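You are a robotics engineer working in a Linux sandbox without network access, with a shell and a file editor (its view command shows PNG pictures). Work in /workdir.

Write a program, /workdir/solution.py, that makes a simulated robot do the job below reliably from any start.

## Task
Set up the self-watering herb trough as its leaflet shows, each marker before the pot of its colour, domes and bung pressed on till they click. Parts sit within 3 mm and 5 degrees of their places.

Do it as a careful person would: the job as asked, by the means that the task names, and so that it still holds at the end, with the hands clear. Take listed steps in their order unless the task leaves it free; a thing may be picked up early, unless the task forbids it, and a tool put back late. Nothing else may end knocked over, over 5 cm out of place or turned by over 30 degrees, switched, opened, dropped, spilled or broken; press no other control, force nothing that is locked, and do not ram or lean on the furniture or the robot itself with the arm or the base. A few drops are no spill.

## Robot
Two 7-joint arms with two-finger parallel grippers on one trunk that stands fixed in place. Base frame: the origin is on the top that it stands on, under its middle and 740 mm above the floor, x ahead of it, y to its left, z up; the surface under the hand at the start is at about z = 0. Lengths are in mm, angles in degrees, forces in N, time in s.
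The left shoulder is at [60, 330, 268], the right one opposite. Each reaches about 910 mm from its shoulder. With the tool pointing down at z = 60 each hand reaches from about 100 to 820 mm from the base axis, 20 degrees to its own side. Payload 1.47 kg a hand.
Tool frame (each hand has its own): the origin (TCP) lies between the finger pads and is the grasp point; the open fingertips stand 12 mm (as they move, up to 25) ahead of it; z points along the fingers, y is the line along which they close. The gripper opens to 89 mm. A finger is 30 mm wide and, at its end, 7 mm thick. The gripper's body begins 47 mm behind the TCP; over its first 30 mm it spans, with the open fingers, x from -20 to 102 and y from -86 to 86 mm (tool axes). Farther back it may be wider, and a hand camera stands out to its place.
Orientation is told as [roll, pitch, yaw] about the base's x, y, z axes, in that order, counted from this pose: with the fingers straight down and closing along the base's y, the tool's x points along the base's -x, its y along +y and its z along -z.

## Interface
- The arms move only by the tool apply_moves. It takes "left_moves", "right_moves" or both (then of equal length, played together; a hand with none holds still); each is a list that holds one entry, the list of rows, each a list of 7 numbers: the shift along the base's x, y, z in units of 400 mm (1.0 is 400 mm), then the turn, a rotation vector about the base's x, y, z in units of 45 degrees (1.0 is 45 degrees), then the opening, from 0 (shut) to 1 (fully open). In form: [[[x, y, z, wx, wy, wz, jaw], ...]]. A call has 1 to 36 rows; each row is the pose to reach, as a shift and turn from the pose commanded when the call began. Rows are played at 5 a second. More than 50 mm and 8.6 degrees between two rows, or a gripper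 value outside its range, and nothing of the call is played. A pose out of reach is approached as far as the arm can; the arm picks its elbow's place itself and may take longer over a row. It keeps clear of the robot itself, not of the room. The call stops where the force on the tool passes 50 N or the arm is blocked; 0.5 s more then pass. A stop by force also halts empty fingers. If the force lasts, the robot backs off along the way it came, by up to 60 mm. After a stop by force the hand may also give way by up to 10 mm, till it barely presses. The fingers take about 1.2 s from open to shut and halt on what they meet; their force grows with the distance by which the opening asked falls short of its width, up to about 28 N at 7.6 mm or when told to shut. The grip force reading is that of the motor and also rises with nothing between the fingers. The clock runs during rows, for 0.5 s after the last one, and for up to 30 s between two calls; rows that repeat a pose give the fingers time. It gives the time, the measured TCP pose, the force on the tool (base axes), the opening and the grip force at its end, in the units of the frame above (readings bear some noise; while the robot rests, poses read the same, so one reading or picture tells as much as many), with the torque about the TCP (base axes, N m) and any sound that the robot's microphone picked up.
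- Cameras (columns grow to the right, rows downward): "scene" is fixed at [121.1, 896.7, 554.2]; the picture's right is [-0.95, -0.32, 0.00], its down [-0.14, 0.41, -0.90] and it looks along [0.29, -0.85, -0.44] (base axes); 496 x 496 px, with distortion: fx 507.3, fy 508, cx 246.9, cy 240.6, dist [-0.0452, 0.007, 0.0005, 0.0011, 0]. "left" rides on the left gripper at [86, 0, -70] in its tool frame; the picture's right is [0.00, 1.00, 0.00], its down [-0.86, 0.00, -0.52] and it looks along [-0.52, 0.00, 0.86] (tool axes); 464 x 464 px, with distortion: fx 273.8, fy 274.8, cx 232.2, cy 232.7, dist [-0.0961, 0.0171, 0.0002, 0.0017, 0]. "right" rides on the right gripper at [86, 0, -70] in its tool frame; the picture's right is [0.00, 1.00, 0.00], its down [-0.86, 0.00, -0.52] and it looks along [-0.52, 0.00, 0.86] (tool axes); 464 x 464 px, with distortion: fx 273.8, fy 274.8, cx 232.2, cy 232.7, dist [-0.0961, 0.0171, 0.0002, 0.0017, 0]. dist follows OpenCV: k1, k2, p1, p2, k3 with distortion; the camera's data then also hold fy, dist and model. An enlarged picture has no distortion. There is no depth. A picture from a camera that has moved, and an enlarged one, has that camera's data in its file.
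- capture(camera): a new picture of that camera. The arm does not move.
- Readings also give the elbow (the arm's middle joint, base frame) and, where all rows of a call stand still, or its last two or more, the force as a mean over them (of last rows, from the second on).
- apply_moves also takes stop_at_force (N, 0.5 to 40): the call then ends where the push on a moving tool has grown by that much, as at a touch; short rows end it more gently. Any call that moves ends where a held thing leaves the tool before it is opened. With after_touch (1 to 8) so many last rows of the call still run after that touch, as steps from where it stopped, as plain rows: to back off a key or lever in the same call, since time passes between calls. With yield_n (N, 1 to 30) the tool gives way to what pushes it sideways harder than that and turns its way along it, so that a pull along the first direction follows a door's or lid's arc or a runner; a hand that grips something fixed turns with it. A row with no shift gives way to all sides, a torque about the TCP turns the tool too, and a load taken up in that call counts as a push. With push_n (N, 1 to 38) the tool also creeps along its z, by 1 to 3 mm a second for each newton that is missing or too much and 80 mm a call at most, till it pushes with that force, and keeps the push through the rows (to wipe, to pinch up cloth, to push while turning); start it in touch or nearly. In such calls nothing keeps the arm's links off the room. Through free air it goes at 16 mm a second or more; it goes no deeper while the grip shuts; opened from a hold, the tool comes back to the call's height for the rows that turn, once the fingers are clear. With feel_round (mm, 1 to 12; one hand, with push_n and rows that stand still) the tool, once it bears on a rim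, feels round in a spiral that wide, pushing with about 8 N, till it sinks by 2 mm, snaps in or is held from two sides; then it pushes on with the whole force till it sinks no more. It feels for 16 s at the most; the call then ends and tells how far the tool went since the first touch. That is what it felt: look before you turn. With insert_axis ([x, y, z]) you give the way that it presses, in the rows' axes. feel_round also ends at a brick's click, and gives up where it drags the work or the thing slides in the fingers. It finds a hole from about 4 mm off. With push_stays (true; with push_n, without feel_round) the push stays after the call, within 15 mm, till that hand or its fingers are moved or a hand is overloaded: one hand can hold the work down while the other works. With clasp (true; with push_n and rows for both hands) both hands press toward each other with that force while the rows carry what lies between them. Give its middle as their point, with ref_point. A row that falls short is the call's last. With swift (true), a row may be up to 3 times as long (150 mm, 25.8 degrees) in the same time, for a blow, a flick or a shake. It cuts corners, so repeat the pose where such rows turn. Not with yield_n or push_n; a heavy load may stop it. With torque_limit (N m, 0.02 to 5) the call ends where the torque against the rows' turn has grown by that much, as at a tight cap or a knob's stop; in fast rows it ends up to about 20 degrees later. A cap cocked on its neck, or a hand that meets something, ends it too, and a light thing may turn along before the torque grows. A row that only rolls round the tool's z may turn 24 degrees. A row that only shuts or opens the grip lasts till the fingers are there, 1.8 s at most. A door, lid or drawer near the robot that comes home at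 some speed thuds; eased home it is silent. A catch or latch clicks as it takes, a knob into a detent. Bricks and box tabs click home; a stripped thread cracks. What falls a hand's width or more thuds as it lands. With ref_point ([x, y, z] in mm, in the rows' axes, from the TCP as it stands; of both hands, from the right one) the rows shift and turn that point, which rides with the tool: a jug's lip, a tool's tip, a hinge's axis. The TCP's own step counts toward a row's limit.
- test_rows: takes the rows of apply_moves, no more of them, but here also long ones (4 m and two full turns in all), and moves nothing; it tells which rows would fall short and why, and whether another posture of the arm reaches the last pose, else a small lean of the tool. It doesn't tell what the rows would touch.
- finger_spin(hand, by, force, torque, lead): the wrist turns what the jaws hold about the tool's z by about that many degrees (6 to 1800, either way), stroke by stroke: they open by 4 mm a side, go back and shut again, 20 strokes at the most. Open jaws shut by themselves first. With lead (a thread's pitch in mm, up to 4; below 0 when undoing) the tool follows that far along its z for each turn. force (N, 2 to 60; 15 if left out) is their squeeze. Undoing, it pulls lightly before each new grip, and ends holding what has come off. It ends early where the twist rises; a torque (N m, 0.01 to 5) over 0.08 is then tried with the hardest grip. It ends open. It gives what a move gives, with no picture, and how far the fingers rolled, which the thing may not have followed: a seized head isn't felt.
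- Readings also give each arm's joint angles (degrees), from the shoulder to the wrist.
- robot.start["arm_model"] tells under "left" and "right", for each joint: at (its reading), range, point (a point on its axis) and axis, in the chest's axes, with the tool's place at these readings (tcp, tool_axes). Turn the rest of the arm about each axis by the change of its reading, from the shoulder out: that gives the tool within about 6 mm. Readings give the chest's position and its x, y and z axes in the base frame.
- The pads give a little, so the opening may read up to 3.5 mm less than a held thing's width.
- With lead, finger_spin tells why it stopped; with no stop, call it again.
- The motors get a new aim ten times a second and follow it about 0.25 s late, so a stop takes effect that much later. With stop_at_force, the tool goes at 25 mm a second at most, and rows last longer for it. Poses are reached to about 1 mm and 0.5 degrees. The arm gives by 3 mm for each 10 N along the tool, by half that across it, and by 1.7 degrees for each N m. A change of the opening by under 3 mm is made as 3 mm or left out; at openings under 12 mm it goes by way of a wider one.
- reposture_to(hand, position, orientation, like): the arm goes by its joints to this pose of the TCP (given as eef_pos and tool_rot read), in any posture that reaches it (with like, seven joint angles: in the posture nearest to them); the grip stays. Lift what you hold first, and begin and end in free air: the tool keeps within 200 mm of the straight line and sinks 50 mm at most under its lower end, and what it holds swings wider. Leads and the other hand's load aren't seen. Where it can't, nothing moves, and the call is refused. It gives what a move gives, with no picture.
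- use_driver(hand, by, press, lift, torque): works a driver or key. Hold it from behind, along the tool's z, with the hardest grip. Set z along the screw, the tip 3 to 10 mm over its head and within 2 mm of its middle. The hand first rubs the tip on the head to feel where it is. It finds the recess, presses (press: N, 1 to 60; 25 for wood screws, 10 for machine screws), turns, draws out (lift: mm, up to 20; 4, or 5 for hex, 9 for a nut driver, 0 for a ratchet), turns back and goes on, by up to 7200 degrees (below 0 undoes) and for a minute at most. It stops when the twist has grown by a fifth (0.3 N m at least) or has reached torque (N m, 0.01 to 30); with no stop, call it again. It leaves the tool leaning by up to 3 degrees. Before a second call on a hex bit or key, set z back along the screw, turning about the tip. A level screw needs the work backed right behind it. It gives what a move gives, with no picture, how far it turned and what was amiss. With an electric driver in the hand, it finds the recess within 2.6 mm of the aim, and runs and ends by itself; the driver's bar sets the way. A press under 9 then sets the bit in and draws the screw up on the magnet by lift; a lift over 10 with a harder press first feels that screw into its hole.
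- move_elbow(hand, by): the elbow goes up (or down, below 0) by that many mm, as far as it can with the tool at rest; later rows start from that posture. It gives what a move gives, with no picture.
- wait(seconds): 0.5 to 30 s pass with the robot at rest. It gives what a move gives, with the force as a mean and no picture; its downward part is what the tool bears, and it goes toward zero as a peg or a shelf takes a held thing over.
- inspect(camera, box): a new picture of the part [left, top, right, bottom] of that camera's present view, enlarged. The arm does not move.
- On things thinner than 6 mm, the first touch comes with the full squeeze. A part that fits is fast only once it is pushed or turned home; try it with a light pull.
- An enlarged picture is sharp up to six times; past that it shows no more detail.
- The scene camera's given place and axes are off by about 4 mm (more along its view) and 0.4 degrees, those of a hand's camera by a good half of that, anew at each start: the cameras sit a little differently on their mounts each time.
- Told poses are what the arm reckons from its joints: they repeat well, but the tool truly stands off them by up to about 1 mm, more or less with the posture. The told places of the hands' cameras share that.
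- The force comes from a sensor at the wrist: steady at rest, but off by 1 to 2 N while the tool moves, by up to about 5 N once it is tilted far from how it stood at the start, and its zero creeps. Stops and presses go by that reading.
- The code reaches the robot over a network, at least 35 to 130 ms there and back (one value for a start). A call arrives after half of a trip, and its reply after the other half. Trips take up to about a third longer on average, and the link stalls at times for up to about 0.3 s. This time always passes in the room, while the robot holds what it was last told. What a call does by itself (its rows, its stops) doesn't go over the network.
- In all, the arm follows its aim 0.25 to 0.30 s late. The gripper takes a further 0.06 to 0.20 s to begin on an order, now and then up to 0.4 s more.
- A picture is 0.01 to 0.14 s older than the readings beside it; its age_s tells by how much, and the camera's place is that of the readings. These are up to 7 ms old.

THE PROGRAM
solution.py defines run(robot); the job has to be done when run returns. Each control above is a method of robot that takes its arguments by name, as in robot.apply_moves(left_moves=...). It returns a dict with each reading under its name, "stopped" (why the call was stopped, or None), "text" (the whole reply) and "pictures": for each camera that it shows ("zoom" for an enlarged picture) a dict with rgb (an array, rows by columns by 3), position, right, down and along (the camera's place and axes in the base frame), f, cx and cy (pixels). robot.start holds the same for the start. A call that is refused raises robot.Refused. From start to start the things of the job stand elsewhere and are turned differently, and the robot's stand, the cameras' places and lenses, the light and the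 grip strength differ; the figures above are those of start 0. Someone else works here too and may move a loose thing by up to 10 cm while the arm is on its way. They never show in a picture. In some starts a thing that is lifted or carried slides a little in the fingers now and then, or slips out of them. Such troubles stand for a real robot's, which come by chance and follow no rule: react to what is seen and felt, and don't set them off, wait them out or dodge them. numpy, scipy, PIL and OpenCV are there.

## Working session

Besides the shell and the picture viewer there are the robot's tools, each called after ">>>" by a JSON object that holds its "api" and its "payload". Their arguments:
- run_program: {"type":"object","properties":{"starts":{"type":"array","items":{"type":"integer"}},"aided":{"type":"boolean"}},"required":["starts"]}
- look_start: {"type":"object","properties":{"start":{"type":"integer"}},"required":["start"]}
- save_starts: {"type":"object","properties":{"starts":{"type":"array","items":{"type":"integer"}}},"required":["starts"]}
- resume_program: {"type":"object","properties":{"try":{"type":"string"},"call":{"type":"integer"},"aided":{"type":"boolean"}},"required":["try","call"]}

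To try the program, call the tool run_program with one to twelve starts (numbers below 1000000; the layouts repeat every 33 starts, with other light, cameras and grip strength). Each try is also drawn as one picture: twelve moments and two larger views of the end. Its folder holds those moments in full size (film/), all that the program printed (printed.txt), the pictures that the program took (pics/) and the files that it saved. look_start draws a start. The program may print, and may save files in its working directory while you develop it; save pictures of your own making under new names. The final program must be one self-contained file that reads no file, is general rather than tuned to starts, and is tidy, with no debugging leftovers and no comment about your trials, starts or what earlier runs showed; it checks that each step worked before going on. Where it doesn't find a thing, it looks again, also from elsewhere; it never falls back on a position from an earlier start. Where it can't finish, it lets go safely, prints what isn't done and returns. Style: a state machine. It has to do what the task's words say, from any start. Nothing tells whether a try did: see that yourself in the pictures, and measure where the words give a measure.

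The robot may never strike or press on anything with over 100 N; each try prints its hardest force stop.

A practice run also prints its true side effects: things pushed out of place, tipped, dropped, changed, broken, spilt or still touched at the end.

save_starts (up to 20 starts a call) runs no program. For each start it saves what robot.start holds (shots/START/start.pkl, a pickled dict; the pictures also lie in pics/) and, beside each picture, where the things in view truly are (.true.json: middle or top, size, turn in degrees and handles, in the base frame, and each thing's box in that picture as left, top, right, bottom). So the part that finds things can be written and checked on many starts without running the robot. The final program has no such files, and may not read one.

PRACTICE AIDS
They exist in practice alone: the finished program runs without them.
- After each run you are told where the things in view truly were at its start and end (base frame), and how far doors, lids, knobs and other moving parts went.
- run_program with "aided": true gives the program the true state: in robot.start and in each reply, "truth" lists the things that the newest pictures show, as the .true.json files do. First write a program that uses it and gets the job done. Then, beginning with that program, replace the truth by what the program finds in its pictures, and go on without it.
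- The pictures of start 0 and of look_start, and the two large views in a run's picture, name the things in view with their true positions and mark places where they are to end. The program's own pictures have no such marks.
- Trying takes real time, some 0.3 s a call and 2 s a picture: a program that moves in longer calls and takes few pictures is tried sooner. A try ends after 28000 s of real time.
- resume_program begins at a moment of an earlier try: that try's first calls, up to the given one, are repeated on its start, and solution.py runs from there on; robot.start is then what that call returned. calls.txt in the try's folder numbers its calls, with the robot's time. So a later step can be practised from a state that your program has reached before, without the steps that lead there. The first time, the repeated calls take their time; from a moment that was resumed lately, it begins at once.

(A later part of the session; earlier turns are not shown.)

```bash
cd /workdir; cat src/50_arm.py src/60_plan.py
```

```text
# ---------------------------------------------------------------- arms

JAW = 88.8
DOWN = np.diag([1.0, -1.0, -1.0])
MOUNT = pose((85.6, 0, -69.8), rotvec((0, -31.12, 0)) @ rotvec((0, 0, 90)))
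UPPER_ARM, FOREARM, WRIST_OUT, WRIST_BACK = 297.7, 351.2, 76.0, 247.0


def fingertip(opening):
    """How far the fingertips stand ahead of the TCP."""
    return np.sqrt(55 ** 2 - (opening / 2 - 8) ** 2) - 29.5


def finger_boxes(opening):
    """Fingers and their links, in the tool's frame."""
    h, tip = opening / 2, fingertip(opening)
    sides = [(15, h, h + 8, tip - 11, tip), (15, h, h + 13, tip - 44, tip - 11),
             (19, h, h + 22, tip - 50, tip - 38), (19, h, h + 32, tip - 62, tip - 49),
             (20, 0, h + 42, -100, tip - 62)]
    return [((-x, min(s * a, s * b), low), (x, max(s * a, s * b), high))
            for x, a, b, low, high in sides for s in (-1, 1)]


def finger_edges():
    """The edges of the open fingers that the hand's camera sees."""
    edges = []
    for s in (-1, 1):
        h = s * JAW / 2
        edges += [line((-12, h, 11.65), (11, h, 11.7), 0.7),
                  line((-14.4, h, 8), (-14.4, h, -14), 0.7),
                  line((14.1, h + s * 2.8, 12.8), (14.1, h + s * 6, 12.8), 0.3),
                  line((15.1, h + s * 7.7, 8), (15.1, h + s * 7.7, -2), 0.7),
                  line((10.1, h + s * 12.35, -3), (10.1, h + s * 12.45, -16), 0.7)]
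    return Blocky(edges)


def facing_of(tool):
    """The side of the hand that its camera is on."""
    return heading(tool[:3, 1]) + 90


def ramp(value, easy, hard):
    """0 on the easy side, 1 at the hard limit, and prohibitive past it."""
    t = np.maximum((value - easy) / (hard - easy), 0)
    return np.where(t > 1, 100 * t, t * t)


def between(a, b, step):
    """Poses along the straight way from a to b."""
    shift, turn = b[:3, 3] - a[:3, 3], turn_between(a, b)
    n = int(max(1, np.ceil(norm(shift) / step), np.ceil(norm(turn) / 7.5)))
    return [moved(a, shift * k / n, turn * k / n) for k in range(1, n + 1)]


class Link:
    """The robot and its latest readings."""

    def __init__(self, robot):
        self.robot, self.last, self.clicks = robot, robot.start, 0

    def call(self, control, **arguments):
        self.last = getattr(self.robot, control)(**arguments)
        self.clicks += bool(re.search(r"heard:.*(snap|click)", self.last["text"]))
        return self.last


class Arm:
    def __init__(self, link, name):
        start = link.robot.start
        self.link, self.name, self.side = link, name, 1 if name == "left" else -1
        self.shoulder, self.far_shoulder = (
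            start["chest position"] + start["arm_model"][n]["point"][0] @ np.array(start["chest axes"])
            for n in (name, "right" if name == "left" else "left"))
        self.lens = View(start["pictures"][name], MOUNT)
        self.mount, self.jaw, self.asked = MOUNT, JAW, self.tool
        self.wood = None    # the table's tone in this hand's camera

    def read(self, what):
        return np.array(self.link.last[f"{self.name}_{what}"], float)

    @property
    def tool(self):
        turn = Rotation.from_euler("xyz", self.read("tool_rot"), degrees=True).as_matrix()
        return pose(self.read("eef_pos"), turn @ np.diag([-1.0, 1.0, -1.0]))

    @property
    def leaning(self):
        """Whether the elbow has strayed to one side."""
        return abs(self.read("joint angles")[2]) > 35

    # reach

    def posture(self, T):
        """Joint angles with the elbow up, and the wrist's distance from the shoulder."""
        axis = T[:3, 2]
        flange = T[:3, 3] - WRIST_BACK * axis - self.shoulder
        forearm = unit(flange * (1, 1, 0))
        for _ in range(4):
            out = unit(forearm - (forearm @ axis) * axis)
            wrist = flange - WRIST_OUT * out
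            span = norm(wrist)
            d = np.clip(span, 130, UPPER_ARM + FOREARM - 1)
            lift = np.arccos((UPPER_ARM ** 2 + d * d - FOREARM ** 2) / (2 * UPPER_ARM * d))
            fold = np.arccos((UPPER_ARM ** 2 + FOREARM ** 2 - d * d) / (2 * UPPER_ARM * FOREARM))
            q2 = 79.8 - np.degrees(lift + np.arcsin(wrist[2] / span))
            q4 = 202.9 - np.degrees(fold)
            slope = np.radians(q2 + q4)
            forearm = np.sin(slope) * unit(wrist * (1, 1, 0)) + np.cos(slope) * UP
        swing = np.degrees(np.arctan2(out @ T[:3, 1], out @ T[:3, 0]))
        q6 = np.degrees(np.arccos(np.clip(forearm @ axis, -1, 1)))
        return np.array([-self.side * heading(wrist), q2, 0, q4, 0, q6, self.side * swing]), span

    def strain(self, T):
        """How near the pose takes the arm to the ends of its joints, or to the other arm."""
        joints, span = self.posture(T)
        apart = norm((apply(T, (0, 0, -130)) - self.far_shoulder)[:2])
        return float(2 * ramp(span, 175, 105) + 2 * ramp(span, 590, 645) + 3 * ramp(apart, 250, 160)
                     + 3 * ramp(abs(joints[6]), 120, 181) + 10 * (abs(joints[6]) > 170) + ramp(joints[5], 25, 10))

    def polar(self, T):
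        """Radius, bearing, and the camera's side counted from outward."""
        arm = T[:2, 3] - self.shoulder[:2]
        joint, now = self.side * self.posture(T)[0][6], self.side * self.read("joint angles")[6]
        if min(abs(joint), abs(now)) > 160:
            joint = now + wrap(joint - now)
        return np.array([norm(arm), heading(arm), joint + wrap(facing_of(T) - heading(arm) - joint)])

    def at(self, radius, bearing, swing, z, tilt=DOWN):
        spot = self.shoulder + rotvec((0, 0, bearing))[:, 0] * radius
        return pose((*spot[:2], z), rotvec((0, 0, bearing + swing)) @ tilt)

    def lookout(self, radius, bearing, z):
        return self.at(radius, self.side * bearing, 0, z)

    def arc(self, start, end, height, pull, count):
        """Poses round the shoulder, none below that height, drawn in by pull half way."""
        a, b = (np.r_[self.polar(T), max(T[2, 3], height)] for T in (start, end))
        tilts = [pose(rot=rotvec((0, 0, -facing_of(T))) @ T[:3, :3]) for T in (start, end)]
        lean, way = turn_between(*tilts), []
        for t in np.linspace(0, 1, count):
            radius, bearing, swing, z = a + t * (b - a)
            radius = max(radius - pull * np.sin(np.pi * t), min(a[0], b[0], 300))
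            way.append(self.at(radius, bearing, swing, z, rotvec(lean * t) @ tilts[0][:3, :3]))
        return way

    def route(self, start, end, height, pull):
        """Up, over and down, in steps that the robot takes as rows."""
        way = self.arc(start, end, height, pull, 41)
        kept = [start, way[0]]
        for T, after in zip(way[1:], way[2:]):
            if len(between(kept[-1], after, 45)) > 1:
                kept.append(T)
        kept += [way[-1], end]
        return [T for p, q in zip(kept, kept[1:]) for T in between(p, q, 45)]

    # moves

    def row(self, T):
        return [*((T[:3, 3] - self.asked[:3, 3]) / 400).tolist(),
                *(turn_between(self.asked, T) / 45).tolist(), self.jaw / JAW]

    def reaches(self, stops, height):
        """Asks the robot whether the arm gets to these poses in turn, going over at that height."""
        way = []
        for start, end in zip([self.asked, *stops], stops):
            way += [*self.arc(start, end, height, 0, 6), end]
        rows = np.array([self.row(T) for T in way])
        for before, turn in zip(rows[:, 3:6], rows[1:, 3:6]):
            turn[:] = min(turn, turn - 360 / 45 * unit(turn), key=lambda way_round: norm(way_round - before))
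        reply = self.link.robot.test_rows(**{f"{self.name}_moves": [rows.tolist()]})
        return "fall short" not in reply["text"]

    def play(self, poses, settle=2, **options):
        """Goes through the poses; returns why it didn't get to the last one, or None."""
        poses = list(poses) + [poses[-1]] * settle
        while poses:
            rows = []
            while poses and len(rows) < 36 and norm(turn_between(self.asked, poses[0])) < 165:
                T = poses.pop(0)
                rows.append(self.row(T))
            reply = self.link.call("apply_moves", **{f"{self.name}_moves": [rows]}, **options)
            miss, twist = self.tool[:3, 3] - T[:3, 3], turn_between(T, self.tool)
            self.asked = moved(T, 0.25 * miss, 0.25 * twist)
            if reply["stopped"] or norm(miss) > 2 or norm(twist) > 1.5:
                self.asked = self.tool
            if reply["stopped"] or norm(miss) > 8 or norm(twist) > 5:
                return reply["stopped"] or "fell short"
        return None

    def move(self, T, step=40.0, **options):
        return self.play(between(self.asked, T, step), **options)

    def grip(self, opening):
        self.jaw = float(np.clip(opening, 0, JAW))
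        self.play([self.asked])
        return float(self.read("opening"))

    def holds(self, width):
        return max(width - 7, width / 2) < self.read("opening") < width + 3

    def reposture(self, T):
        """Goes by the joints to the pose, elbow up."""
        turn = Rotation.from_matrix(T[:3, :3] @ np.diag([-1.0, 1.0, -1.0]))
        try:
            self.link.call("reposture_to", hand=self.name, position=T[:3, 3].tolist(),
                           orientation=turn.as_euler("xyz", degrees=True).tolist(),
                           like=self.posture(T)[0].tolist())
        except self.link.robot.Refused:
            return False
        self.asked = moved(T, *((self.tool[:3, 3] - T[:3, 3]) / 4, turn_between(T, self.tool) / 4))
        return True

    # pictures

    def fingers(self):
        return Blocky([], finger_boxes(self.read("opening") - 2)), self.tool

    def look(self, points=None):
        """The whole view of the hand's camera, or the part of it round the points enlarged."""
        tool, robot = self.tool, self.link.robot
        screens = [self.fingers()]
        if points is None:
            return View(robot.capture(camera=self.name)["pictures"][self.name], tool @ self.mount, screens)
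        uv = self.lens.project(apply(MOUNT @ inv(tool @ self.mount), points))
        uv, full = np.clip(uv, 0, self.lens.size), self.lens.size.min()
        if np.ptp(uv, axis=0).max() > 0.9 * full:
            return self.look()
        half = np.clip(np.ptp(uv, axis=0).max() / 2, full / 12, full / 2)
        middle = np.clip((uv.min(0) + uv.max(0)) / 2, half, self.lens.size - half)
        box = np.r_[middle - half, middle + half].round().astype(int).tolist()
        return View(robot.inspect(camera=self.name, box=box)["pictures"]["zoom"], tool @ self.mount, screens)

    def calibrate(self):
        """Finds where the camera sits from its view of the open fingers."""
        shape, tool = finger_edges(), self.tool
        views = [self.look(apply(tool, box_points((-22, y - 16, -24), (22, y + 16, 20), 50)))
                 for y in (-50, 50)]
        views = [view.seen_from(MOUNT) for view in views]
        starts = [pose(MOUNT[:3, 2] * along) for along in range(-9, 10)]
        T, _ = search(views, shape, starts, 4, 0.5, MOUNT[:3, :2].T)
        T, share = refine(views, shape, T, (3, 3, 3, 0.15, 0.15, 0.15), (1, 0.7, 0.5, 0.3))
        if share > 0.7:
            self.mount = inv(T) @ MOUNT
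        return share > 0.7


# ---------------------------------------------------------------- room and grasps
# An obstacle is an upright prism: (pose, (half length, half width, corner radius, height)).

CAMERA_BOX, BODY_BOX = ((64, -20, -95), (102, 20, -47)), ((-42, -64, -150), (64, 64, -80))
WRIST_BOX = ((-36, -36, -290), (36, 36, -170))


def hand_points(opening):
    """Points all over the hand, its camera and the wrist."""
    points = [box_points(low, high, 8 if high[2] > -10 else 14) for low, high in finger_boxes(opening)]
    return np.vstack(points + [box_points(*CAMERA_BOX, 14), box_points(*BODY_BOX, 26),
                               box_points(*WRIST_BOX, 40)])


def part_points(kind):
    a, b, _, height = kind.size
    return box_points((-a, -b, 0), (a, b, height), 30)


def post(xy, radius, height):
    return standing(*xy), (radius, radius, radius, height)


def prism_over(points):
    (x, y), (length, width), yaw = cv2.minAreaRect(points[:, :2].astype(np.float32))
    return standing(x, y, 0, yaw), (length / 2, width / 2, 0, points[:, 2].max())


def footprint(part):
    if part.askew:
        return prism_over(apply(part.pose, np.r_[part.kind.shape.edges[:, :3], [2 * part.kind.middle]]))
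    return part.pose, part.kind.size


def prisms_of(part):
    T = part.pose
    if part.kind is TROUGH:
        return ([(T, (154, 61, 5, LEDGE + PLATE))]
                + [(T @ standing(0, y), (154, 4.1, 0, RIM)) for y in (-56.9, 56.9)]
                + [(T @ standing(x, 0), (4.1, 61, 0, RIM)) for x in (-149.9, 149.9)])
    if part.kind is POT and not part.askew:
        return [(T, (30, 30, 30, 53)), (T, (23, 23, 23, 76))]
    return [footprint(part)]


def deck_prisms(T):
    """The collars and sockets on the deck."""
    return ([(T @ standing(x, MARKER_ROW), (11, 6, 2, 20)) for x in STATIONS]
            + [(T @ standing(x, POT_ROW, 0, yaw) @ standing(25.8, 0), (1.3, 8, 0, 18))
               for x in STATIONS for yaw in range(0, 360, 36)])


def hand_prisms(arm):
    boxes = finger_boxes(arm.read("opening")) + [BODY_BOX, WRIST_BOX]
    return [prism_over(apply(arm.tool, box_points(*box, 400))) for box in boxes]


def fixed_prisms(part, found):
    """What stays on the table: the leaflet, as a flight of steps, and the blocks that parts stand in."""
    T = part.pose
    if part.kind is LEAFLET:
        return [(T @ standing(0, 8.5 * k), (210, 97 - 8.5 * k, 0, 33.2 * (k + 1))) for k in range(8)]
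    if part.kind is MARKER:
        return [(T, (42, 20, 0, 17))]
    if part.kind in STICKS:
        row = [(p.pose - T)[:3, 3] for p in found if p.kind in STICKS and 0 < gap(p.pose, T) < 160]
        return [(standing(*T[:3, 3], heading(max(row, key=norm))), (26, 21, 0, 17)) if row
                else (T, (30, 30, 30, 17))]
    return []


class Room:
    def __init__(self, prisms):
        self.middle = np.array([T[:2, 3] for T, _ in prisms])[:, None]
        self.axes = np.array([rotvec((0, 0, yaw_of(T)))[:2, :2] for T, _ in prisms])
        sizes = np.array([size for _, size in prisms], float)
        self.core, self.corner = (sizes[:, :2] - sizes[:, 2:3])[:, None], sizes[:, 2:3]
        self.top = sizes[:, 3:] + np.array([[T[2, 3]] for T, _ in prisms])

    def crowding(self, points, easy, hard):
        """How hard the points are pressed for room."""
        beside = norm(np.maximum(np.abs((points[:, :2] - self.middle) @ self.axes) - self.core, 0))
        beside, above = beside - self.corner, points[:, 2] - self.top
        free = np.hypot(np.maximum(beside, 0), np.maximum(above, 0)).min(1)
        return float(ramp(free, easy, hard).sum())


def best_route(arm, room, end, points):
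    """The lowest and most direct way to the pose that keeps the points (tool frame) clear."""
    start, routes = arm.asked, []
    low = min(start[2, 3], end[2, 3])
    for extra, rise, pull in sorted((rise + pull, rise, pull) for rise in range(0, 320, 35)
                                    for pull in (0, 80, 180)):
        way = arm.route(start, end, low + rise, pull)
        level = [T for T in way if T[2, 3] > low + rise - 1]
        cost = max(room.crowding(apply(T, points), 30, 1) + 0.3 * arm.strain(T) for T in level)
        routes.append((cost + extra / 800, way))
        if min(cost for cost, _ in routes) <= extra / 800 + 0.02:
            break
    return min(routes, key=lambda route: route[0])[1]


def tips_at(point, facing, lean, opening):
    """The tool's pose with its fingertips at the point; facing is the side that the camera is on."""
    turn = rotvec((0, 0, facing)) @ rotvec((0, lean, 0)) @ DOWN
    return pose(point - turn[:, 2] * fingertip(opening), turn)


@dataclass(eq=False)
class Plan:
    cost: float
    arm: Arm
    part: Part
    grasp: np.ndarray  # the tool's pose in the part's frame
    width: float       # between the pads
    lean: float
    seat: np.ndarray   # where the part goes, and how it is turned there; None: to the other hand

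    @property
    def way(self):
        return self.arm, self.width, self.lean, round(self.grasp[2, 3])

    @property
    def hands_over(self):
        return self.seat is None

    @property
    def spread(self):
        """The opening with which the hand comes to the part."""
        return self.width + (11 if self.hands_over else 16)

    def short_by(self, distance):
        """The tool's pose on its way to the grasp, or away with the part."""
        T = self.part.pose @ self.grasp
        return moved(T, distance * (-T[:3, 2] if self.hands_over else self.part.pose[:3, 2]))

    @property
    def edge_on(self):
        """Whether the hand's camera sees no more than the edge of the part that it holds."""
        return self.width < 5


def grips_on(kind):
    """Ways to hold a part: width, place of the fingertips, sides for the camera, and a cost."""
    if kind is MARKER:
        return [(kind.width, kind.hold, (0, 180), 0), (46, (0, 0, 29), (90, 270), 12)]
    return [(kind.width, kind.hold, range(0, 360, 15), 0)]


def plans_for(arm, here, there, part, base, seat):
    """For each grip and lean the best way to bring the part to a seat in the base's frame."""
    kind, plans = part.kind, []
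    leans = (0, 10, 20, -12) + ((-6, 15, 25, 30, -18, -25) if kind is MARKER else ())

    def cost(room, T, points, rise):
        radius, _, swing = arm.polar(T)
        strain = max(arm.strain(T), arm.strain(raised(T, rise))) + radius / 1500 + abs(swing) / 2000
        slant = max(180 - tilt_of(T) - 30, 0) / 15
        return strain + slant ** 2 + (room.crowding(apply(T, points), 14, 0.3) if strain < 50 else 0)

    for width, hold, facings, price in grips_on(kind):
        taking, leaving = hand_points(width + 16), hand_points(max(width + 8, 13))
        for lean in leans:
            tips = np.array(hold) + UP * 12 * abs(np.sin(np.radians(lean)))
            grasps = {f: tips_at(tips, f, lean, width) for f in facings}
            take = {f: cost(here, part.pose @ G, taking, 70) for f, G in grasps.items()}
            leave = {f: cost(there, base @ seat @ G, leaving, kind.travel + 60) for f, G in grasps.items()}
            total, a, b = min((take[a] + leave[b], a, b) for a in facings for b in facings
                              if (b - a) % (kind.period or 15) == 0)
            plans.append(Plan(total + price + (lean / 20) ** 2, arm, part, grasps[a], width, lean,
                              seat @ standing(0, 0, 0, b - a)))
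    return plans


# How a lying part is held by its foot: width, height of the pads' middle, and depth past its axis.
LOW_GRIPS = {WICK: (14, 20, 5), FLOAT: (12, 28, 4.5), BUNG: (24, -8.5, 8), POT: (49.5, 10, 10),
             MARKER: (12, 9, 3.5), DOME: (60, 15, 10)}


def end_for_end(kind):
    return pose(2 * kind.middle, DOWN)


def righted(kind, T):
    """A stick is alike at both ends, so its pose can always point up."""
    return T @ end_for_end(kind) if kind in STICKS and T[2, 2] < 0 else T


def plans_to_raise(arm, room, part):
    """Ways to take a lying part by its foot, the camera on that side, and to hand it over."""
    kind, plans = part.kind, []
    width, height, depth = LOW_GRIPS[kind]
    points = hand_points(width + 11) - 3.5 * UP
    for end, lean in itertools.product([np.eye(4)] + [end_for_end(kind)] * (kind in STICKS),
                                       (80, 90, 100, 110)):
        upper, options = heading((part.pose @ end)[2, :3]), []
        for facing in [np.copysign(90, upper)] if kind is MARKER else upper + np.arange(-30, 31, 10):
            grasp = end @ tips_at(UP * height, facing, lean, width) @ pose(UP * depth)
            T = part.pose @ grasp
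            cost = (max(arm.strain(T), arm.strain(raised(T, 70))) + room.crowding(apply(T, points), 10, 0.3)
                    + ((180 - tilt_of(T)) / 25) ** 2 + ((lean - 90) / 25) ** 2)
            options.append(Plan(cost, arm, part, grasp, width, lean, None))
        plans.append(min(options, key=lambda plan: plan.cost))
    return plans


def handing_poses(plan):
    """The tool's pose in which the part stands upright in the air, and the one it comes from."""
    spot, facing = np.array([290, -10 * plan.arm.side, 330]), 45 * plan.arm.side
    return (tips_at(spot, facing, min(plan.lean, 95), plan.width),
            tips_at(spot + 230 * rotvec((0, 0, facing))[:, 0], facing, 0, plan.width))


def plan_rest(arm, room, kind, held, home):
    """Where to put the held part down: where it came from, else on a free stretch of the table."""
    hand, options = hand_points(kind.width + 8), []
    spots = [standing(*arm.lookout(radius, bearing, 0)[:2, 3]) for radius in (260, 340, 420)
             for bearing in range(-60, 31, 15)]
    for spot, yaw in itertools.product([home, *spots], range(0, 360, kind.period or 45)):
        T = spot @ standing(0, 0, 0, yaw)
        cost = arm.strain(T @ inv(held)) + room.crowding(apply(T @ inv(held), hand), 14, 0.3)
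        if spot is not home:
            cost += 20 + room.crowding(apply(T, part_points(kind)), 30, 0.3)
        options.append((cost, T))
    return min(options, key=lambda option: option[0])[1]


def viewpoint(point, facing, height):
    """The tool's pose with its camera that far above the point and a little to one side."""
    side = rotvec((0, 0, facing))
    return pose(point + side @ (0.36 * height - MOUNT[0, 3], 0, height + MOUNT[2, 3]), side @ DOWN)


def plan_study(rooms, point, height):
    """Chooses the arm and three poses from which it sees the point from all round."""
    points, options = hand_points(0), []
    for arm, more, turn in itertools.product(rooms, (0, 50, 110), range(-60, 61, 20)):
        facing = heading(point - arm.shoulder) + turn
        poses = [viewpoint(point, facing + swing, height + more) for swing in (-95, 0, 95)]
        cost = sum(arm.strain(T) + rooms[arm].crowding(apply(T, points), 25, 3) for T in poses)
        options.append((cost + more / 50 + abs(turn) / 200 + gap(pose(point), pose(arm.shoulder)) / 2000,
                        arm, poses))
    return min(options, key=lambda option: option[0])[1:]


def plan_press(rooms, top, at_hand):
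    """Chooses the arm and the pose in which its shut fingertips rest on the point."""
    points, options = hand_points(0), []
    for arm, lean, facing in itertools.product(rooms, (0, 10, -10), range(0, 360, 15)):
        T = tips_at(top, facing, lean, 0)
        cost = (max(arm.strain(T), arm.strain(raised(T, 50))) + abs(lean) / 4 + (arm is not at_hand)
                + rooms[arm].crowding(apply(T, points), 14, 0.3) + abs(arm.polar(T)[2]) / 500)
        options.append((cost, arm, T))
    return min(options, key=lambda option: option[0])[1:]
```

```bash
cd /workdir; cat src/70_find.py src/75_fit.py
```

```text
# ---------------------------------------------------------------- finding things on the table

TABLE = ((-60, -820), (760, 820))
TONE_AXES = np.array([[1 / 3, 1 / 3, 1 / 3], [1, -1, 0], [0.5, 0.5, -1]], np.float32)

# Log colours against the table's wood (lightness, red over green, yellow over blue), and spreads.
TONES = {
    "wood": ((0.0, 0.0, 0.0), (0.7, 0.07, 0.11)),
    "trough": ((-0.05, -0.26, -0.48), (0.6, 0.11, 0.13)),
    "deck": ((0.1, -0.17, -0.37), (0.5, 0.07, 0.09)),
    "leaflet": ((0.25, -0.12, -0.23), (0.5, 0.07, 0.10)),
    "wick": ((0.58, -0.16, -0.33), (0.35, 0.12, 0.15)),
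    "float": ((-0.35, 0.8, 0.3), (0.6, 0.45, 0.35)),
    "bung": ((-0.8, -0.16, -0.35), (0.35, 0.11, 0.15)),
    "dome": ((-0.15, -0.56, -0.19), (0.45, 0.25, 0.16)),
    "glass": ((0.15, -0.19, -0.24), (0.35, 0.07, 0.08)),
    "basil": ((-0.3, 0.42, 0.42), (0.6, 0.27, 0.30)),
    "mint": ((-0.3, -0.75, -0.55), (0.6, 0.45, 0.28)),
    "thyme": ((-0.15, 0.03, 0.75), (0.6, 0.14, 0.50)),
}


def circle(radius, z):
    return ring(0, 0, z, radius, 4)[:, :3]


def border(length, width, z):
    return frame(0, 0, z, length, width, 0, 8)[:, :3]


def stripe(xs, z):
    return [on_leaflet(x, z) for x in xs]


# Points of each kind that show its colour, and points round it that don't.
PATTERNS = {
    "trough": (border(298, 112, RIM), border(330, 144, RIM)),
    "deck": (border(274, 88, PLATE), border(310, 124, PLATE)),
    "leaflet": (sum((stripe(range(-195, 196, 15), z) for z in (20, 70, 120)), []),
                stripe(range(-195, 196, 30), -20)
                + sum((stripe((-255, -240, -225, 225, 240, 255), z) for z in (20, 70, 120)), [])),
    "wick": (circle(2.5, 70), circle(17, 70)),
    "float": (np.vstack([circle(2, 87), circle(2, 70), circle(2, 47)]), circle(17, 87)),
    "bung": (circle(9, 20), circle(24, 20)),
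    "dome": (circle(3, 58), circle(17, 58)),
    "pot": (circle(27.5, 47), np.vstack([circle(12, 47), circle(44, 47)])),
    "marker": (line((-21, 0, 47), (21, 0, 47))[:, :3], border(72, 44, 47)),
}


def tones_of(view):
    return np.log(view.rgb.astype(np.float32) + 5) @ TONE_AXES.T


def wood_in(view):
    """The tone of the table's wood in a wide view."""
    spots = box_points((60, -620, 0), (600, 620, 0), 12)
    seen = sample(tones_of(view), view.project(spots[view.shows(spots)])[None])[0]
    warmth = seen[:, 1] + seen[:, 2]
    return np.median(seen[np.abs(warmth - np.percentile(warmth, 75)) < 0.07], 0)


def likeness(tones, tone):
    """How like the named tone these are, up to 1."""
    middle, spread = np.array(TONES[tone], np.float32)
    return 1 / (1 + (((tones - middle) / spread) ** 2).sum(-1) ** 3)


def peaks_of(scores, span, least):
    peaks = np.argwhere((scores >= cv2.dilate(scores, np.ones((span, span)))) & (scores > least))
    return sorted(map(tuple, peaks), key=lambda peak: -scores[peak])


class Chart:
    """The colours that several views show on level planes over the table."""

    def __init__(self, views, feet):
        self.views, self.planes = views, {}
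        self.tones = [tones_of(view) - wood_in(view) for view in views]
        self.clear = [self.clear_of(view) for view in views]
        self.table = self.table_top(feet)

    @staticmethod
    def clear_of(view):
        """Where the hand doesn't hide the table."""
        pixels = np.dstack(np.meshgrid(*(np.arange(1.5, n, 4) for n in view.size)))
        clear = view.shows(view.on_level(pixels, 0), 1).reshape(pixels.shape[:2])
        clear = cv2.erode(clear.astype(np.float32), np.ones((3, 3)), borderValue=0)
        return cv2.resize(clear, tuple(view.size.tolist()))

    def table_top(self, feet):
        """A mask of the table: all within the largest stretch of wood but the robot's feet."""
        wood = cv2.erode((self.evidence("wood", 0, 6) > 0.4).astype(np.uint8), np.ones((2, 2)))
        outlines, _ = cv2.findContours(wood, cv2.RETR_EXTERNAL, cv2.CHAIN_APPROX_SIMPLE)
        top = np.zeros(wood.shape, np.float32)
        cv2.fillConvexPoly(top, cv2.convexHull(max(outlines, key=cv2.contourArea)), 1)
        for foot in feet:
            cv2.circle(top, ((foot - TABLE[0]) / 6).round().astype(int)[::-1].tolist(), 17, 0, -1)
        return top

    def plane(self, z, cell):
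        """For each view the tones of the plane's cells, and how much they count."""
        if (z, cell) not in self.planes:
            x, y = np.meshgrid(*(np.arange(a, b, cell) for a, b in zip(*TABLE)), indexing="ij")
            points, layers = np.dstack([x, y, np.full(x.shape, z)]), []
            for view, tones, clear in zip(self.views, self.tones, self.clear):
                uv = view.project(points)
                steep = unit(view.eye - points)[..., 2]
                inside = ((uv > 0) & (uv < view.size - 1)).all(-1)
                weight = sample(clear, uv) * inside * np.maximum(steep - 0.55, 0)
                layers.append((sample(tones, uv).astype(np.float16), weight.astype(np.float16)))
            self.planes[z, cell] = layers
        return self.planes[z, cell]

    def evidence(self, tone, z, cell):
        total, count = np.float32(0), np.float32(0.06)
        for tones, weight in self.plane(z, cell):
            total, count = total + weight * likeness(tones, tone), count + weight.astype(np.float32)
        return total / count

    def candidates(self, kind, tone):
        """The poses in which the kind's pattern matches best, with their scores."""
        inside, outside = (np.array(points, float) for points in PATTERNS[kind.name])
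        points = np.vstack([inside, outside])
        weights = np.r_[np.full(len(inside), 1 / len(inside)), np.full(len(outside), -1 / len(outside))]
        cell, turn = (6, 3) if kind.size[0] > 100 else (3, 12)
        half = int(norm(points[:, :2]).max() / cell) + 1
        levels = {z: self.evidence(tone, z, cell) for z in set(points[:, 2])}
        table = cv2.resize(self.table, levels[points[0, 2]].shape[::-1])
        yaws, scores = np.arange(0, kind.period or 1, turn), []
        for yaw in yaws:
            i, j = (apply(standing(0, 0, 0, yaw), points)[:, :2].T / cell).round().astype(int) + half
            score = 0
            for z, evidence in levels.items():
                kernel = np.zeros((2 * half + 1,) * 2, np.float32)
                np.add.at(kernel, (i, j), weights * (points[:, 2] == z))
                score = score + cv2.filter2D(evidence * table, -1, kernel, borderType=cv2.BORDER_CONSTANT)
            scores.append(score)
        best, which = np.max(scores, 0), np.argmax(scores, 0)
        peaks = peaks_of(best, 11, 0.1)
        foot = IN_HOLDER if kind in IN_BLOCKS else 0
        return [(standing(*(TABLE[0] + cell * np.array(p)), foot, yaws[which[p]]), best[p]) for p in peaks]

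    def patches(self, tone, radius, earlier):
        """The middles of patches of that tone and about that size, at any height, new ones first."""
        scores = []
        for z in range(5, 95, 14):
            now = self.evidence(tone, z, 3)
            new = now - 0.6 * np.minimum(now, earlier.evidence(tone, z, 3))
            scores.append(cv2.GaussianBlur(new, (0, 0), radius / 5) - cv2.GaussianBlur(new, (0, 0), radius / 1.5))
        best = np.max(scores, 0) * cv2.resize(self.table, scores[0].shape[::-1])
        return [TABLE[0] + 3 * np.array(peak) for peak in peaks_of(best, 25, 0.04)]

    def confirm(self, kind, T):
        """Fits the kind's outline near the pose; returns the pose and how well the edges agree."""
        body = apply(T, part_points(kind))
        worth = [v.shows(body).mean() * (unit(v.eye - T[:3, 3])[2] - 0.5) for v in self.views]
        views = [self.views[k] for k in np.argsort(worth)[::-1][:4] if worth[k] > 0.4 * max(worth)]
        if not views:
            return T, 0.0
        turns = (0, 180) if kind is DECK else (0,)
        turns = [t + d for t in turns for d in ((-2, 0, 2) if kind.period else (0,))]
        big = kind.size[0] > 100
        T, _ = search(views, kind.shape, [moved(T, turn=(0, 0, t)) for t in turns],
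                      15 if big else 4, 3 if big else 2)
        T, _ = refine(views, kind.shape, T, (4, 4, 0, 0, 0, 4 if kind.period else 0), (4, 3, 2))
        return T, match(views, kind.shape, T, 2)

    def find(self, kind, herb, count, taken, ghosts=()):
        """Up to count things of the kind, clear of those already found and of earlier mistakes."""
        ranked = []
        free = ((T, colour) for T, colour in self.candidates(kind, herb or kind.name)
                if not any(overlap(Part(kind, T), other) for other in taken)
                and (kind is not LEAFLET or T[:2, 1] @ unit(T[:2, 3]) > 0.5))
        for T, colour in itertools.islice(free, 3 * count + 3):
            T, edges = self.confirm(kind, T)
            note("candidate", kind, herb, T, colour, edges)
            if edges > 0.15 and colour * edges > 0.07 and all(gap(T, G) > 15 for G in ghosts):
                ranked.append((colour * edges, Part(kind, T, herb)))
        found = []
        for _, part in sorted(ranked, key=lambda entry: -entry[0]):
            if not any(overlap(part, other) for other in found):
                found.append(part)
        return found[:count]


def overlap(a, b):
    """Whether the middle of one thing lies on the other."""
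    return any((np.abs(apply(inv(T), S[:3, 3])[:2]) < np.array(size[:2]) + 8).all()
               for (T, size), (S, _) in itertools.permutations([footprint(a), footprint(b)]))


# ---------------------------------------------------------------- how a part stands or sits

ROCKER = (0, 0, 6)    # a marker rocks about this point in its slot


def fit_standing(view, part, reach, pivot=(0, 0, 0)):
    """Measures a part that stands about where it is thought to; None if it isn't there."""
    kind, axes = part.kind, part.pose[:3, :3]
    tilt, turns = 1.0 if kind in IN_BLOCKS else 0.2, bool(kind.period or part.askew)
    loose = (3, 3, 0.8, 4 if kind is MARKER else tilt, tilt, 3 * turns)
    if part.askew:
        axes, pivot, loose = np.eye(3), kind.middle, (3, 3, 0.8, 1, 1, 3)
    starts = [moved(part.pose, turn=UP * k * reach / 5, pivot=pivot) for k in (0, -1, 1, -2, 2)[:1 + 4 * turns]]
    T, _ = search([view], kind.shape, starts, reach, max(1.0, reach / 12))
    T, share = refine([view], kind.shape, T, loose, prior=part.pose, axes=axes, pivot=pivot)
    score = match([view], kind.shape, T)
    note("sight", kind, [view], T, part.pose, score, share)
    return T if share > 0.45 and score > 0.35 else None


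def fit_deck(views, level):
    """The deck's pose, where an end or a side of it may lie on the trough's rim."""
    axes, rise = level[:3, :3], UP * (RIM - LEDGE) / 2
    starts = [level] + [moved(level, rise, axes @ turn)
                        for turn in ((0, 2.6, 0), (0, -2.6, 0), (7, 0, 0), (-7, 0, 0))]
    T, _ = search(views, DECK.shape, starts, 6, 1)
    return refine(views, DECK.shape, T, (3, 3, 2, 1, 1, 3))[0]


def fit_lean(views, home):
    """The pose of a marker that stands in its slot and may lean."""
    axes = home[:3, :3]
    starts = [moved(home, turn=axes[:, 0] * lean, pivot=ROCKER) for lean in np.arange(-9, 9.1, 0.75)]
    T, _ = search(views, MARKER.shape, starts, 1.5, 0.75, [axes[:, 0]])
    return refine(views, MARKER.shape, T, (0.7, 0.1, 0.15, 4, 0.5, 1.5), (0.8, 0.6, 0.5), axes=axes,
                  pivot=ROCKER)[0]


def near_seat(kind, T, home):
    off = apply(inv(home) @ T, kind.hold) - kind.hold
    return norm(off[:2]) < 4 and off[2] < kind.proud


def sits_well(kind, T, home):
    return (near_seat(kind, T, home) and tilt_of(inv(home) @ T) < (1.2 if kind is DECK else 2.8)
            and (not kind.period or abs(wrap(yaw_of(T) - yaw_of(home), kind.period)) < 5))


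# ---------------------------------------------------------------- how a fallen part lies

TILTS = {WICK: (0, 45, 75, 90), FLOAT: (0, 45, 75, 90), BUNG: (0, 90, 180), POT: (0, 25, 79, 100),
         MARKER: (0, 70, 90, 110), DOME: (0, 25, 90, 113, 133, 160)}

# Points that show a part's colour however it lies.
CORES = {kind: line((0, 0, low), (0, 0, high), (high - low) / 7)[:, :3] for kind, low, high in
         ((WICK, 3, 64), (FLOAT, 3, 82), (BUNG, 6, 18), (MARKER, 4, 29), (DOME, 50, 60))}
CORES.update({POT: circle(27.5, 44)[::4], DECK: border(274, 88, PLATE)[::8]})


def ways_to_lie(kind, yaw):
    """Sets of like turns in which the part may have come to rest; a deck keeps about its yaw."""
    if kind is DECK:
        return [[rotvec((0, 0, yaw + turn)) @ rotvec((roll, pitch, 0))
                 for turn in range(-24, 25, 6) for pitch in (0, -10, 10)] for roll in (0, -22, 22, -45, 45)]
    return [[rotvec((0, 0, turn)) @ rotvec((tilt, 0, 0))
             for turn in range(0, 360 if tilt % 180 or kind.period else 1, 10)] for tilt in TILTS[kind]]


def fit_freely(views, kind, T):
    """Fits a pose that may be off by some millimetres and some ten degrees, in any way."""
    for step in (2.4, 2.4, 1.2, 1.2):
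        angle = step * (1.25 if kind is DECK else 2.5)
        starts = [moved(T, turn=t, pivot=kind.middle) for t in angle * np.r_[[0 * UP], np.eye(3), -np.eye(3)]]
        T, _ = search(views, kind.shape, starts, 2 * step, step, np.diag([1, 1, 2]))
    return refine(views, kind.shape, T, (3, 3, 5, 5, 5, 5), pivot=kind.middle)[0]


def fits_near(views, screens, wood, lead):
    """The ways in which the views show a part lying near where the lead has it, best first."""
    kind, fits = lead.kind, []
    reach, step = (77, 7) if kind is DECK else (32, 4)
    shifts = box_points((-reach, -reach, 0), (reach, reach, 28 if kind is DECK else 44), step) * (1, 1, 3)
    screened = [view.behind(screens) for view in views]
    hues = [cv2.blur(likeness(tones_of(view) - wood, lead.tone), (7, 7)) for view in views]

    def colour(T, shifts):
        core = apply(T, CORES[kind]) + shifts[:, None]
        return np.mean([sample(hue, view.project(core)) for view, hue in zip(views, hues)], (0, 2))

    for turns in ways_to_lie(kind, yaw_of(lead.pose)):
        rough = []
        for turn in turns:
            T = pose((*lead.middle[:2], 4), turn) @ pose(-kind.middle)
            edges = sum(agreement(view, kind.shape, T, shifts, step / 2.5, 64)[0] for view in views)
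            scores = edges * (0.5 + colour(T, shifts))
            rough.append((scores.max(), moved(T, shifts[scores.argmax()])))
        for _, T in sorted(rough, key=lambda entry: -entry[0])[:3]:
            T = fit_freely(screened, kind, T)
            shown = sum(len(view.trace(kind.shape, T)[0]) for view in screened)
            whole = sum(len(kind.shape.outline(apply(inv(T), view.eye))) for view in views)
            edges = match(screened, kind.shape, T) * min(1, 2.2 * shown / whole)
            hue, lowest = colour(T, np.zeros((1, 3)))[0], apply(T, kind.shape.edges[:, :3])[:, 2].min()
            note("fit", kind, T, edges, hue, lowest)
            if lowest > -4 and edges > 0.42 and (hue > 0.15 or kind is DOME):
                fits.append((edges * (0.5 + hue), righted(kind, raised(T, -lowest) if lowest < 2.5 else T)))
    return [Part(kind, T, lead.herb, fallen=True) for _, T in sorted(fits, key=lambda fit: -fit[0])]
```

```bash
cd /workdir; sed -n 1,380p src/80_job.py
```

```text
# ---------------------------------------------------------------- the job

# Radius, bearing (outward) and height round the arm's own shoulder.
PARK, TUCK = (400, 45, 400), (380, 115, 400)
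LOOKOUTS = ([PARK, (460, 10, 400), (460, -35, 400), (290, -45, 400), (290, 25, 400)],
            [(300, 75, 360), (520, 35, 380), (400, -10, 360), (400, -55, 360), (260, -10, 340)])
SEARCH_ORDER = (TROUGH, DECK, LEAFLET, POT, DOME, FLOAT, BUNG, MARKER, WICK)
PATCH_RADII = {WICK: 14, FLOAT: 14, BUNG: 16, MARKER: 16, POT: 28, DOME: 28}
TRIES, AIMS, SURVEYS, REVIEWS = 14, 4, 30, 4


def around(kind, T, margin):
    a, b, _, height = kind.size
    return apply(T, box_points((-a - margin, -b - margin, 0), (a + margin, b + margin, height), 400))


def alike(a, b):
    return (a.kind, a.herb) == (b.kind, b.herb)


class Job:
    """A state machine: each state is a method that returns the next one."""

    def __init__(self, robot):
        self.link = Link(robot)
        self.arms = [Arm(self.link, "left"), Arm(self.link, "right")]
        self.steps, self.loose, self.fixtures = leaflet_steps(), [], []
        self.ghosts, self.searched = [], []  # where parts were wrongly expected, and sought in vain
        self.views = self.first_views = None
        self.trough = self.step = self.plan = self.part = self.arm = None
        self.held = self.gripped = None      # the part's pose in the tool's frame: seen, and as taken
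        self.giving = self.offered = None    # during a hand-over: the giver's plan, and the part
        self.surveys = self.reviews = self.aims = self.clicks = 0

    # what is known

    @property
    def deck(self):
        return self.steps[0].part

    def seated(self):
        return [step.part for step in self.steps if step.part]

    def todo(self):
        return [step for step in self.steps if not step.part]

    def missing(self, step):
        return sum(alike(p, step) for p in self.loose) < sum(alike(s, step) for s in self.todo())

    def mislay(self, part):
        self.loose.remove(part)
        self.ghosts.append(part)

    def beneath(self, step):
        """The step whose part this one's part goes over."""
        lower = {DOME: POT, POT: WICK}.get(step.kind)
        return next((s for s in self.steps if s.kind is lower and gap(s.seat, step.seat) < 1), None)

    def base(self):
        return (self.deck or self.trough).pose

    def target(self):
        return self.base() @ self.plan.seat

    def place_deck(self, T):
        """The trough and all that is in it go with the deck."""
        self.trough.pose = T @ inv(self.steps[0].seat)
        for step in self.steps:
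            if step.part:
                step.part.pose = T if step.kind is DECK else T @ step.seat

    def level_trough(self):
        self.place_deck(standing(*self.trough.pose[:2, 3], LEDGE, yaw_of(self.trough.pose)))

    def feet(self):
        return np.array([arm.shoulder[:2] for arm in self.arms] + [(0, 0)])

    def other(self, arm):
        return self.arms[arm is self.arms[0]]

    def prisms(self, arm, but):
        prisms = [post((0, 0), 2000, -1), post(arm.shoulder[:2], 62, 330), post(arm.far_shoulder[:2], 85, 700),
                  post((0, 0), 47, 70), post((0, 0), 30, 700), *self.fixtures]
        parts = [p for p in (self.trough, *self.loose, *self.seated()[1:]) if p not in (None, but)]
        return prisms + [prism for p in parts for prism in prisms_of(p)]

    def room(self, arm, but=None):
        prisms = self.prisms(arm, but)
        if self.giving:
            prisms += hand_prisms(self.giving.arm)
        if self.deck and but and but.lying:
            prisms += deck_prisms(self.deck.pose)
        return Room(prisms)

    def rooms(self, but=None):
        return {arm: self.room(arm, but) for arm in self.arms}

    def holding(self):
        return self.arm.holds(self.plan.width)

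    # planning

    def plans(self, step):
        """The ways to do the step, best first; a part that has fallen comes before its like."""
        parts, arms = [p for p in self.loose if alike(p, step)], self.arms
        if self.giving:
            parts, arms = [self.offered], [self.other(self.giving.arm)]
        plans = []
        for part, arm in itertools.product(parts, arms):
            here, there = self.room(arm, part), Room(self.prisms(arm, part))
            plans += (plans_to_raise(arm, here, part) if part.lying
                      else plans_for(arm, here, there, part, self.base(), step.seat))
        return sorted((plan for plan in plans if plan.cost < 100),
                      key=lambda plan: plan.cost + 3 * step.failed.count(plan.way) - 10 * plan.part.fallen)

    def feasible(self, plan):
        stops = [plan.short_by(0), handing_poses(plan)[1] if plan.hands_over
                 else self.base() @ plan.seat @ plan.grasp]
        self.make_way(plan.arm, *stops)
        if plan.arm.leaning:
            self.park(plan.arm)
        height = min(stops[1][2, 3] + plan.part.kind.travel + 60, 260)
        return plan.arm.reaches(stops[:1] if self.giving else stops, height)

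    # getting about

    def travel(self, arm, T):
        points = hand_points(arm.jaw)
        if arm is self.arm and self.held is not None:
            points = np.vstack([points, apply(self.held, part_points(self.part.kind))])
        return arm.play(best_route(arm, self.room(arm), T, points))

    def park(self, arm, places=(PARK, TUCK)):
        if arm.leaning or all(norm((arm.tool - arm.lookout(*p))[:3, 3]) > 20 for p in places):
            self.travel(arm, arm.lookout(*places[0]))
            if arm is not self.arm or self.held is None:
                arm.reposture(arm.lookout(*places[0]))

    def make_way(self, arm, *poses):
        """Parks the other arm, farther back if one of the poses lies near its shoulder."""
        near = any(norm(T[:2, 3] - arm.far_shoulder[:2]) < 300 for T in poses)
        if not self.giving:
            self.park(self.other(arm), (TUCK,) if near else (PARK, TUCK))

    def bring(self, arm, T):
        """Moves the hand to the pose; tells whether it got there."""
        self.make_way(arm, T)
        for _ in range(2):
            if not self.travel(arm, T):
                return True
            if self.held is not None and not self.holding():
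                break
        return False

    def lower(self, T, travel, proud):
        """Sinks the held part till it bears, feeling for the way in; tells whether it is home."""
        arm = self.arm

        def height():
            return (arm.tool @ self.held - T)[2, 3]

        seat = T @ inv(self.held)
        above = raised(seat, travel + 6)
        arm.play(between(arm.asked, above, 5) + between(above, raised(seat, -5), 2.5), stop_at_force=11)
        note("in", (arm.tool @ self.held - T)[:3, 3])
        if self.holding() and height() > proud:
            arm.play([arm.asked], push_n=10, feel_round=3, insert_axis=[0, 0, -1])
            if 2 < height() < travel - 3:
                arm.move(raised(arm.asked, -height() - 4), 2.5, stop_at_force=11)
            note("in", (arm.tool @ self.held - T)[:3, 3])
        if self.holding() and -4 < height() < proud and gap(arm.tool @ self.held, T) < 5:
            return True
        arm.move(raised(arm.asked, travel + 10 - height()), 8)
        return False

    def let_go(self):
        self.held = None
        self.arm.grip(max(self.plan.width + 8, 13))
        self.arm.move(raised(self.arm.asked, 65), 20)

    def end_giving(self):
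        """The giver draws back from the hand-over, with the part or without it."""
        plan, self.giving = self.giving, None
        T, ready = handing_poses(plan)
        plan.arm.play(between(plan.arm.asked, T @ pose(-55 * UP), 15) + between(T @ pose(-55 * UP), ready, 30))

    # seeing

    def screens(self, arm, part=None):
        """What may hide the part from that arm's camera."""
        screens = []
        if part:
            others = [p for p in [self.trough, *self.loose, *self.seated()] if p is not part]
            screens = [(p.kind.shape, p.pose) for p in others if gap(p.pose, part.pose) < 220]
        if part in self.loose and part.kind in IN_BLOCKS and not part.fallen:
            screens.append((HOLDER, part.pose))
        if self.giving:
            screens.append(self.giving.arm.fingers())
        if arm is self.arm and self.held is not None and part is not self.part:
            screens.append((self.part.kind.shape, arm.tool @ self.held))
        return screens

    def fit(self, view, part, reach, pivot=(0, 0, 0)):
        return fit_standing(view.behind(self.screens(self.arm, part)), part, reach, pivot)

    def gone(self, view, part):
        """Whether the view shows the part's place without the part."""
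        view = view.behind(self.screens(self.arm, part))
        if len(view.trace(part.kind.shape, part.pose)[0]) < 30:
            return False
        score = search([view], part.kind.shape, [part.pose], 2, 1)[1]
        note("there", part.kind, score)
        return score < 0.3

    def sight(self, part):
        """Looks at a part, more widely if it isn't where it was."""
        for reach in (6, 20):
            T = self.fit(self.arm.look(around(part.kind, part.pose, reach + 2)), part, reach)
            if T is not None:
                part.pose = T
                return True
        return False

    def sight_trough(self):
        """Measures the trough from above, with the hand turned as for the deck."""
        arm, facing = self.arm, yaw_of(self.target() @ self.plan.grasp)
        arm.jaw = 0
        self.level_trough()
        self.bring(arm, viewpoint(apply(self.trough.pose, (0, 0, RIM)), facing, 290))
        found = self.sight(self.trough)
        self.level_trough()
        return found

    def sight_seat(self, view, seat, reach):
        """Measures the deck round the seat; at the domes, which hide it, along with all that is on it."""
        self.level_trough()
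        pivot = (*seat[:2, 3], PLATE)
        if self.step.kind is DOME or any(part.kind is DOME for part in self.seated()):
            back = inv(self.deck.pose)
            shape = Group([(p.kind.shape, back @ p.pose) for p in (self.trough, *self.seated())])
            whole = Part(replace(DECK, shape=shape), self.deck.pose)
            T = fit_standing(view.behind(self.screens(self.arm)), whole, reach, pivot)
        else:
            T = self.fit(view, self.deck, reach, pivot)
        if T is not None:
            self.place_deck(T)
        return T is not None

    def sight_held(self, view):
        """Measures how the part sits in the fingers, where it may have slid."""
        kind, tool = self.part.kind, self.arm.tool
        if self.plan.edge_on:
            return self.holding()
        views, shape = [view.behind(self.screens(self.arm, self.part))], kind.shape
        prior, axes = tool @ self.gripped, tool[:3, :3]
        pads = apply(inv(self.gripped), (0, 0, fingertip(self.plan.width) - 8))
        twist, across = 1.0 if kind.period else 0, np.cross(axes[:, 1], UP)
        T, _ = search(views, shape, [prior], 2.25, 0.75, [across])
        T, share = refine(views, shape, T, (1.0, 0.4, 0.5, 0.5, 1.2, twist), prior=prior, axes=axes,
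                          pivot=pads)
        score = match(views, shape, T)
        starts = [moved(prior, -6 * UP, axes[:, 1] * t, pads) for t in range(-12, 13, 3)]
        slid, _ = search(views, shape, starts, (5, 10), 1.25, [across, UP])
        slid, slid_share = refine(views, shape, slid, (2.5, 0.4, 4, 0.5, 4, twist), axes=axes, pivot=pads)
        slid_score = match(views, shape, slid)
        note("slid", kind, views, slid, prior, slid_score, slid_share)
        if slid_score > score + 0.07:
            T, share, score = slid, slid_share, slid_score
        note("held", kind, views, T, prior, score, share)
        if share < 0.4 or score < 0.3:
            return False
        self.held = inv(tool) @ T
        if T is slid:
            self.gripped = self.held
        return True

    def look_at_held(self):
        return self.arm.look(around(self.part.kind, self.arm.tool @ self.held, 12))

    def look_at_seat(self, seat, *more):
        if self.deck is None:
            return self.arm.look()
        spot = self.deck.pose @ standing(*seat[:2, 3], PLATE)
        return self.arm.look(np.vstack([apply(spot, box_points((-42, -42, 0), (42, 42, 0), 90)), *more]))

    def examine(self, part, seat):
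        """Measures a part in its seat. True if it sits well, False if not, None if it isn't there."""
        kind = part.kind
        view = self.look_at_seat(seat, around(kind, self.base() @ seat, 8))
        if kind is not DECK:
            self.sight_seat(view, seat, 2)
        home = part.pose = self.base() @ seat
        T = self.fit(view, part, 6)
        if T is None:
            return None
        if kind is DECK:
            T = fit_deck([view], T)
        if kind is MARKER and near_seat(kind, T, home):
            T = fit_lean([view.behind(self.screens(self.arm, part))], home)
        note("off", apply(inv(home), apply(T, kind.hold)) - kind.hold, tilt_of(inv(home) @ T), kind, T)
        part.pose = T
        return sits_well(kind, T, home)

    def seek(self, part, seat):
        """Looks all round a seat that seems empty; tells of the part as examine does."""
        found = self.study(part)
        if found is None:
            return None
        part.pose, part.fallen = found.pose, True
        return sits_well(part.kind, part.pose, self.base() @ seat)

    def visit(self, step):
        """Examines the part of a finished step from where it shows best, then from elsewhere."""
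        part, options = step.part, []
        top = apply(part.pose, (0, 0, part.kind.size[3]))
        points = apply(part.pose, part_points(part.kind))
        for arm, facing in itertools.product(self.arms, range(0, 360, 20)):
            T = viewpoint(top, facing, 210)
            hidden = hidden_by(self.screens(arm, part), points, (T @ MOUNT)[:3, 3])
            cost = (arm.strain(T) + 4 * hidden.mean() + (arm is not self.arm)
                    + abs(arm.polar(T)[2] - arm.polar(arm.tool)[2]) / 300
                    + 2 * (part.kind is MARKER) * abs(T[:3, 0] @ part.pose[:3, 0]))
            options.append((cost, facing, arm, T))
        options.sort(key=lambda option: option[0])
        others = [option for option in options if abs(wrap(option[1] - options[0][1])) > 50]
        for _, _, self.arm, T in (options[0], others[0]):
            self.bring(self.arm, T)
            sits = self.examine(part, step.seat)
            if sits:
                break
        return sits

    def take_stock(self):
        """Finds the trough, the leaflet and the loose parts that stand; tells whether all were there."""
        chart, found, complete = Chart(self.views, self.feet()), [], True
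        kept = [p for p in self.loose if p.fallen or overlap(p, self.trough)] if self.trough else []
        todo = [step for step in self.todo() if step is not self.step or self.held is None]
        wanted = Counter([(TROUGH, ""), (LEAFLET, "")] + [(step.kind, step.herb) for step in todo])
        wanted -= Counter((p.kind, p.herb) for p in kept)
        if any(p.kind is DECK for p in kept):
            found.append(self.trough)
            del wanted[TROUGH, ""]
        for kind, herb in sorted(wanted, key=lambda w: SEARCH_ORDER.index(w[0])):
            ghosts = [p.pose for p in self.ghosts if p.kind is kind]
            parts = chart.find(kind, herb, wanted[kind, herb], found + kept * (kind is not TROUGH), ghosts)
            found += parts
            complete &= len(parts) == wanted[kind, herb]
        self.loose = kept + [p for p in found if p.kind not in (TROUGH, LEAFLET)]
        known = [T for T, _ in self.fixtures]
        for p in found:
            if all(gap(p.pose, T) > 6 for T in known):
                self.fixtures += fixed_prisms(p, found)
            if p.kind is TROUGH:
                front = yaw_of(self.trough.pose) if self.trough else -90
                p.pose = standing(*p.pose[:3, 3], front + wrap(yaw_of(p.pose) - front, 180))
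                self.trough = p
                self.level_trough()
        note("stock", found, complete)
        return complete

    def leads_to(self, step):
        """Where a missing part may lie: where it was last expected, then at patches of its colour."""
        kind, leads = step.kind, [p for p in self.ghosts[::-1] if alike(p, step)]
        if kind in PATCH_RADII:
            now, earlier = (Chart(views, self.feet()) for views in (self.views, self.first_views))
            tone = "glass" if kind is DOME else step.herb or kind.name
            leads += [Part(kind, standing(*xy), step.herb) for xy in now.patches(tone, PATCH_RADII[kind], earlier)]
        tall = Room([post((0, 0), 47, 70)] + [prism for prism in self.fixtures if prism[1][3] > 60])
        for lead in leads:
            known = [p for p in self.loose + self.seated() + self.searched if p.tone == lead.tone]
            if (all(norm((lead.middle - p.middle)[:2]) > 30 for p in known)
                    and not tall.crowding(lead.middle[None], 2, 1)):
                yield lead

    def study(self, lead):
        """Looks for a part near the lead, from all round; returns it as it lies there, or None."""
        kind, high = lead.kind, overlap(lead, self.trough)
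        point = np.array([*lead.middle[:2], 15 + high * (75 if kind is DOME else 40)])
        reach, height = (190, 300) if kind is DECK else (85, 190)
        self.arm, poses = plan_study(self.rooms(), point, height)
```

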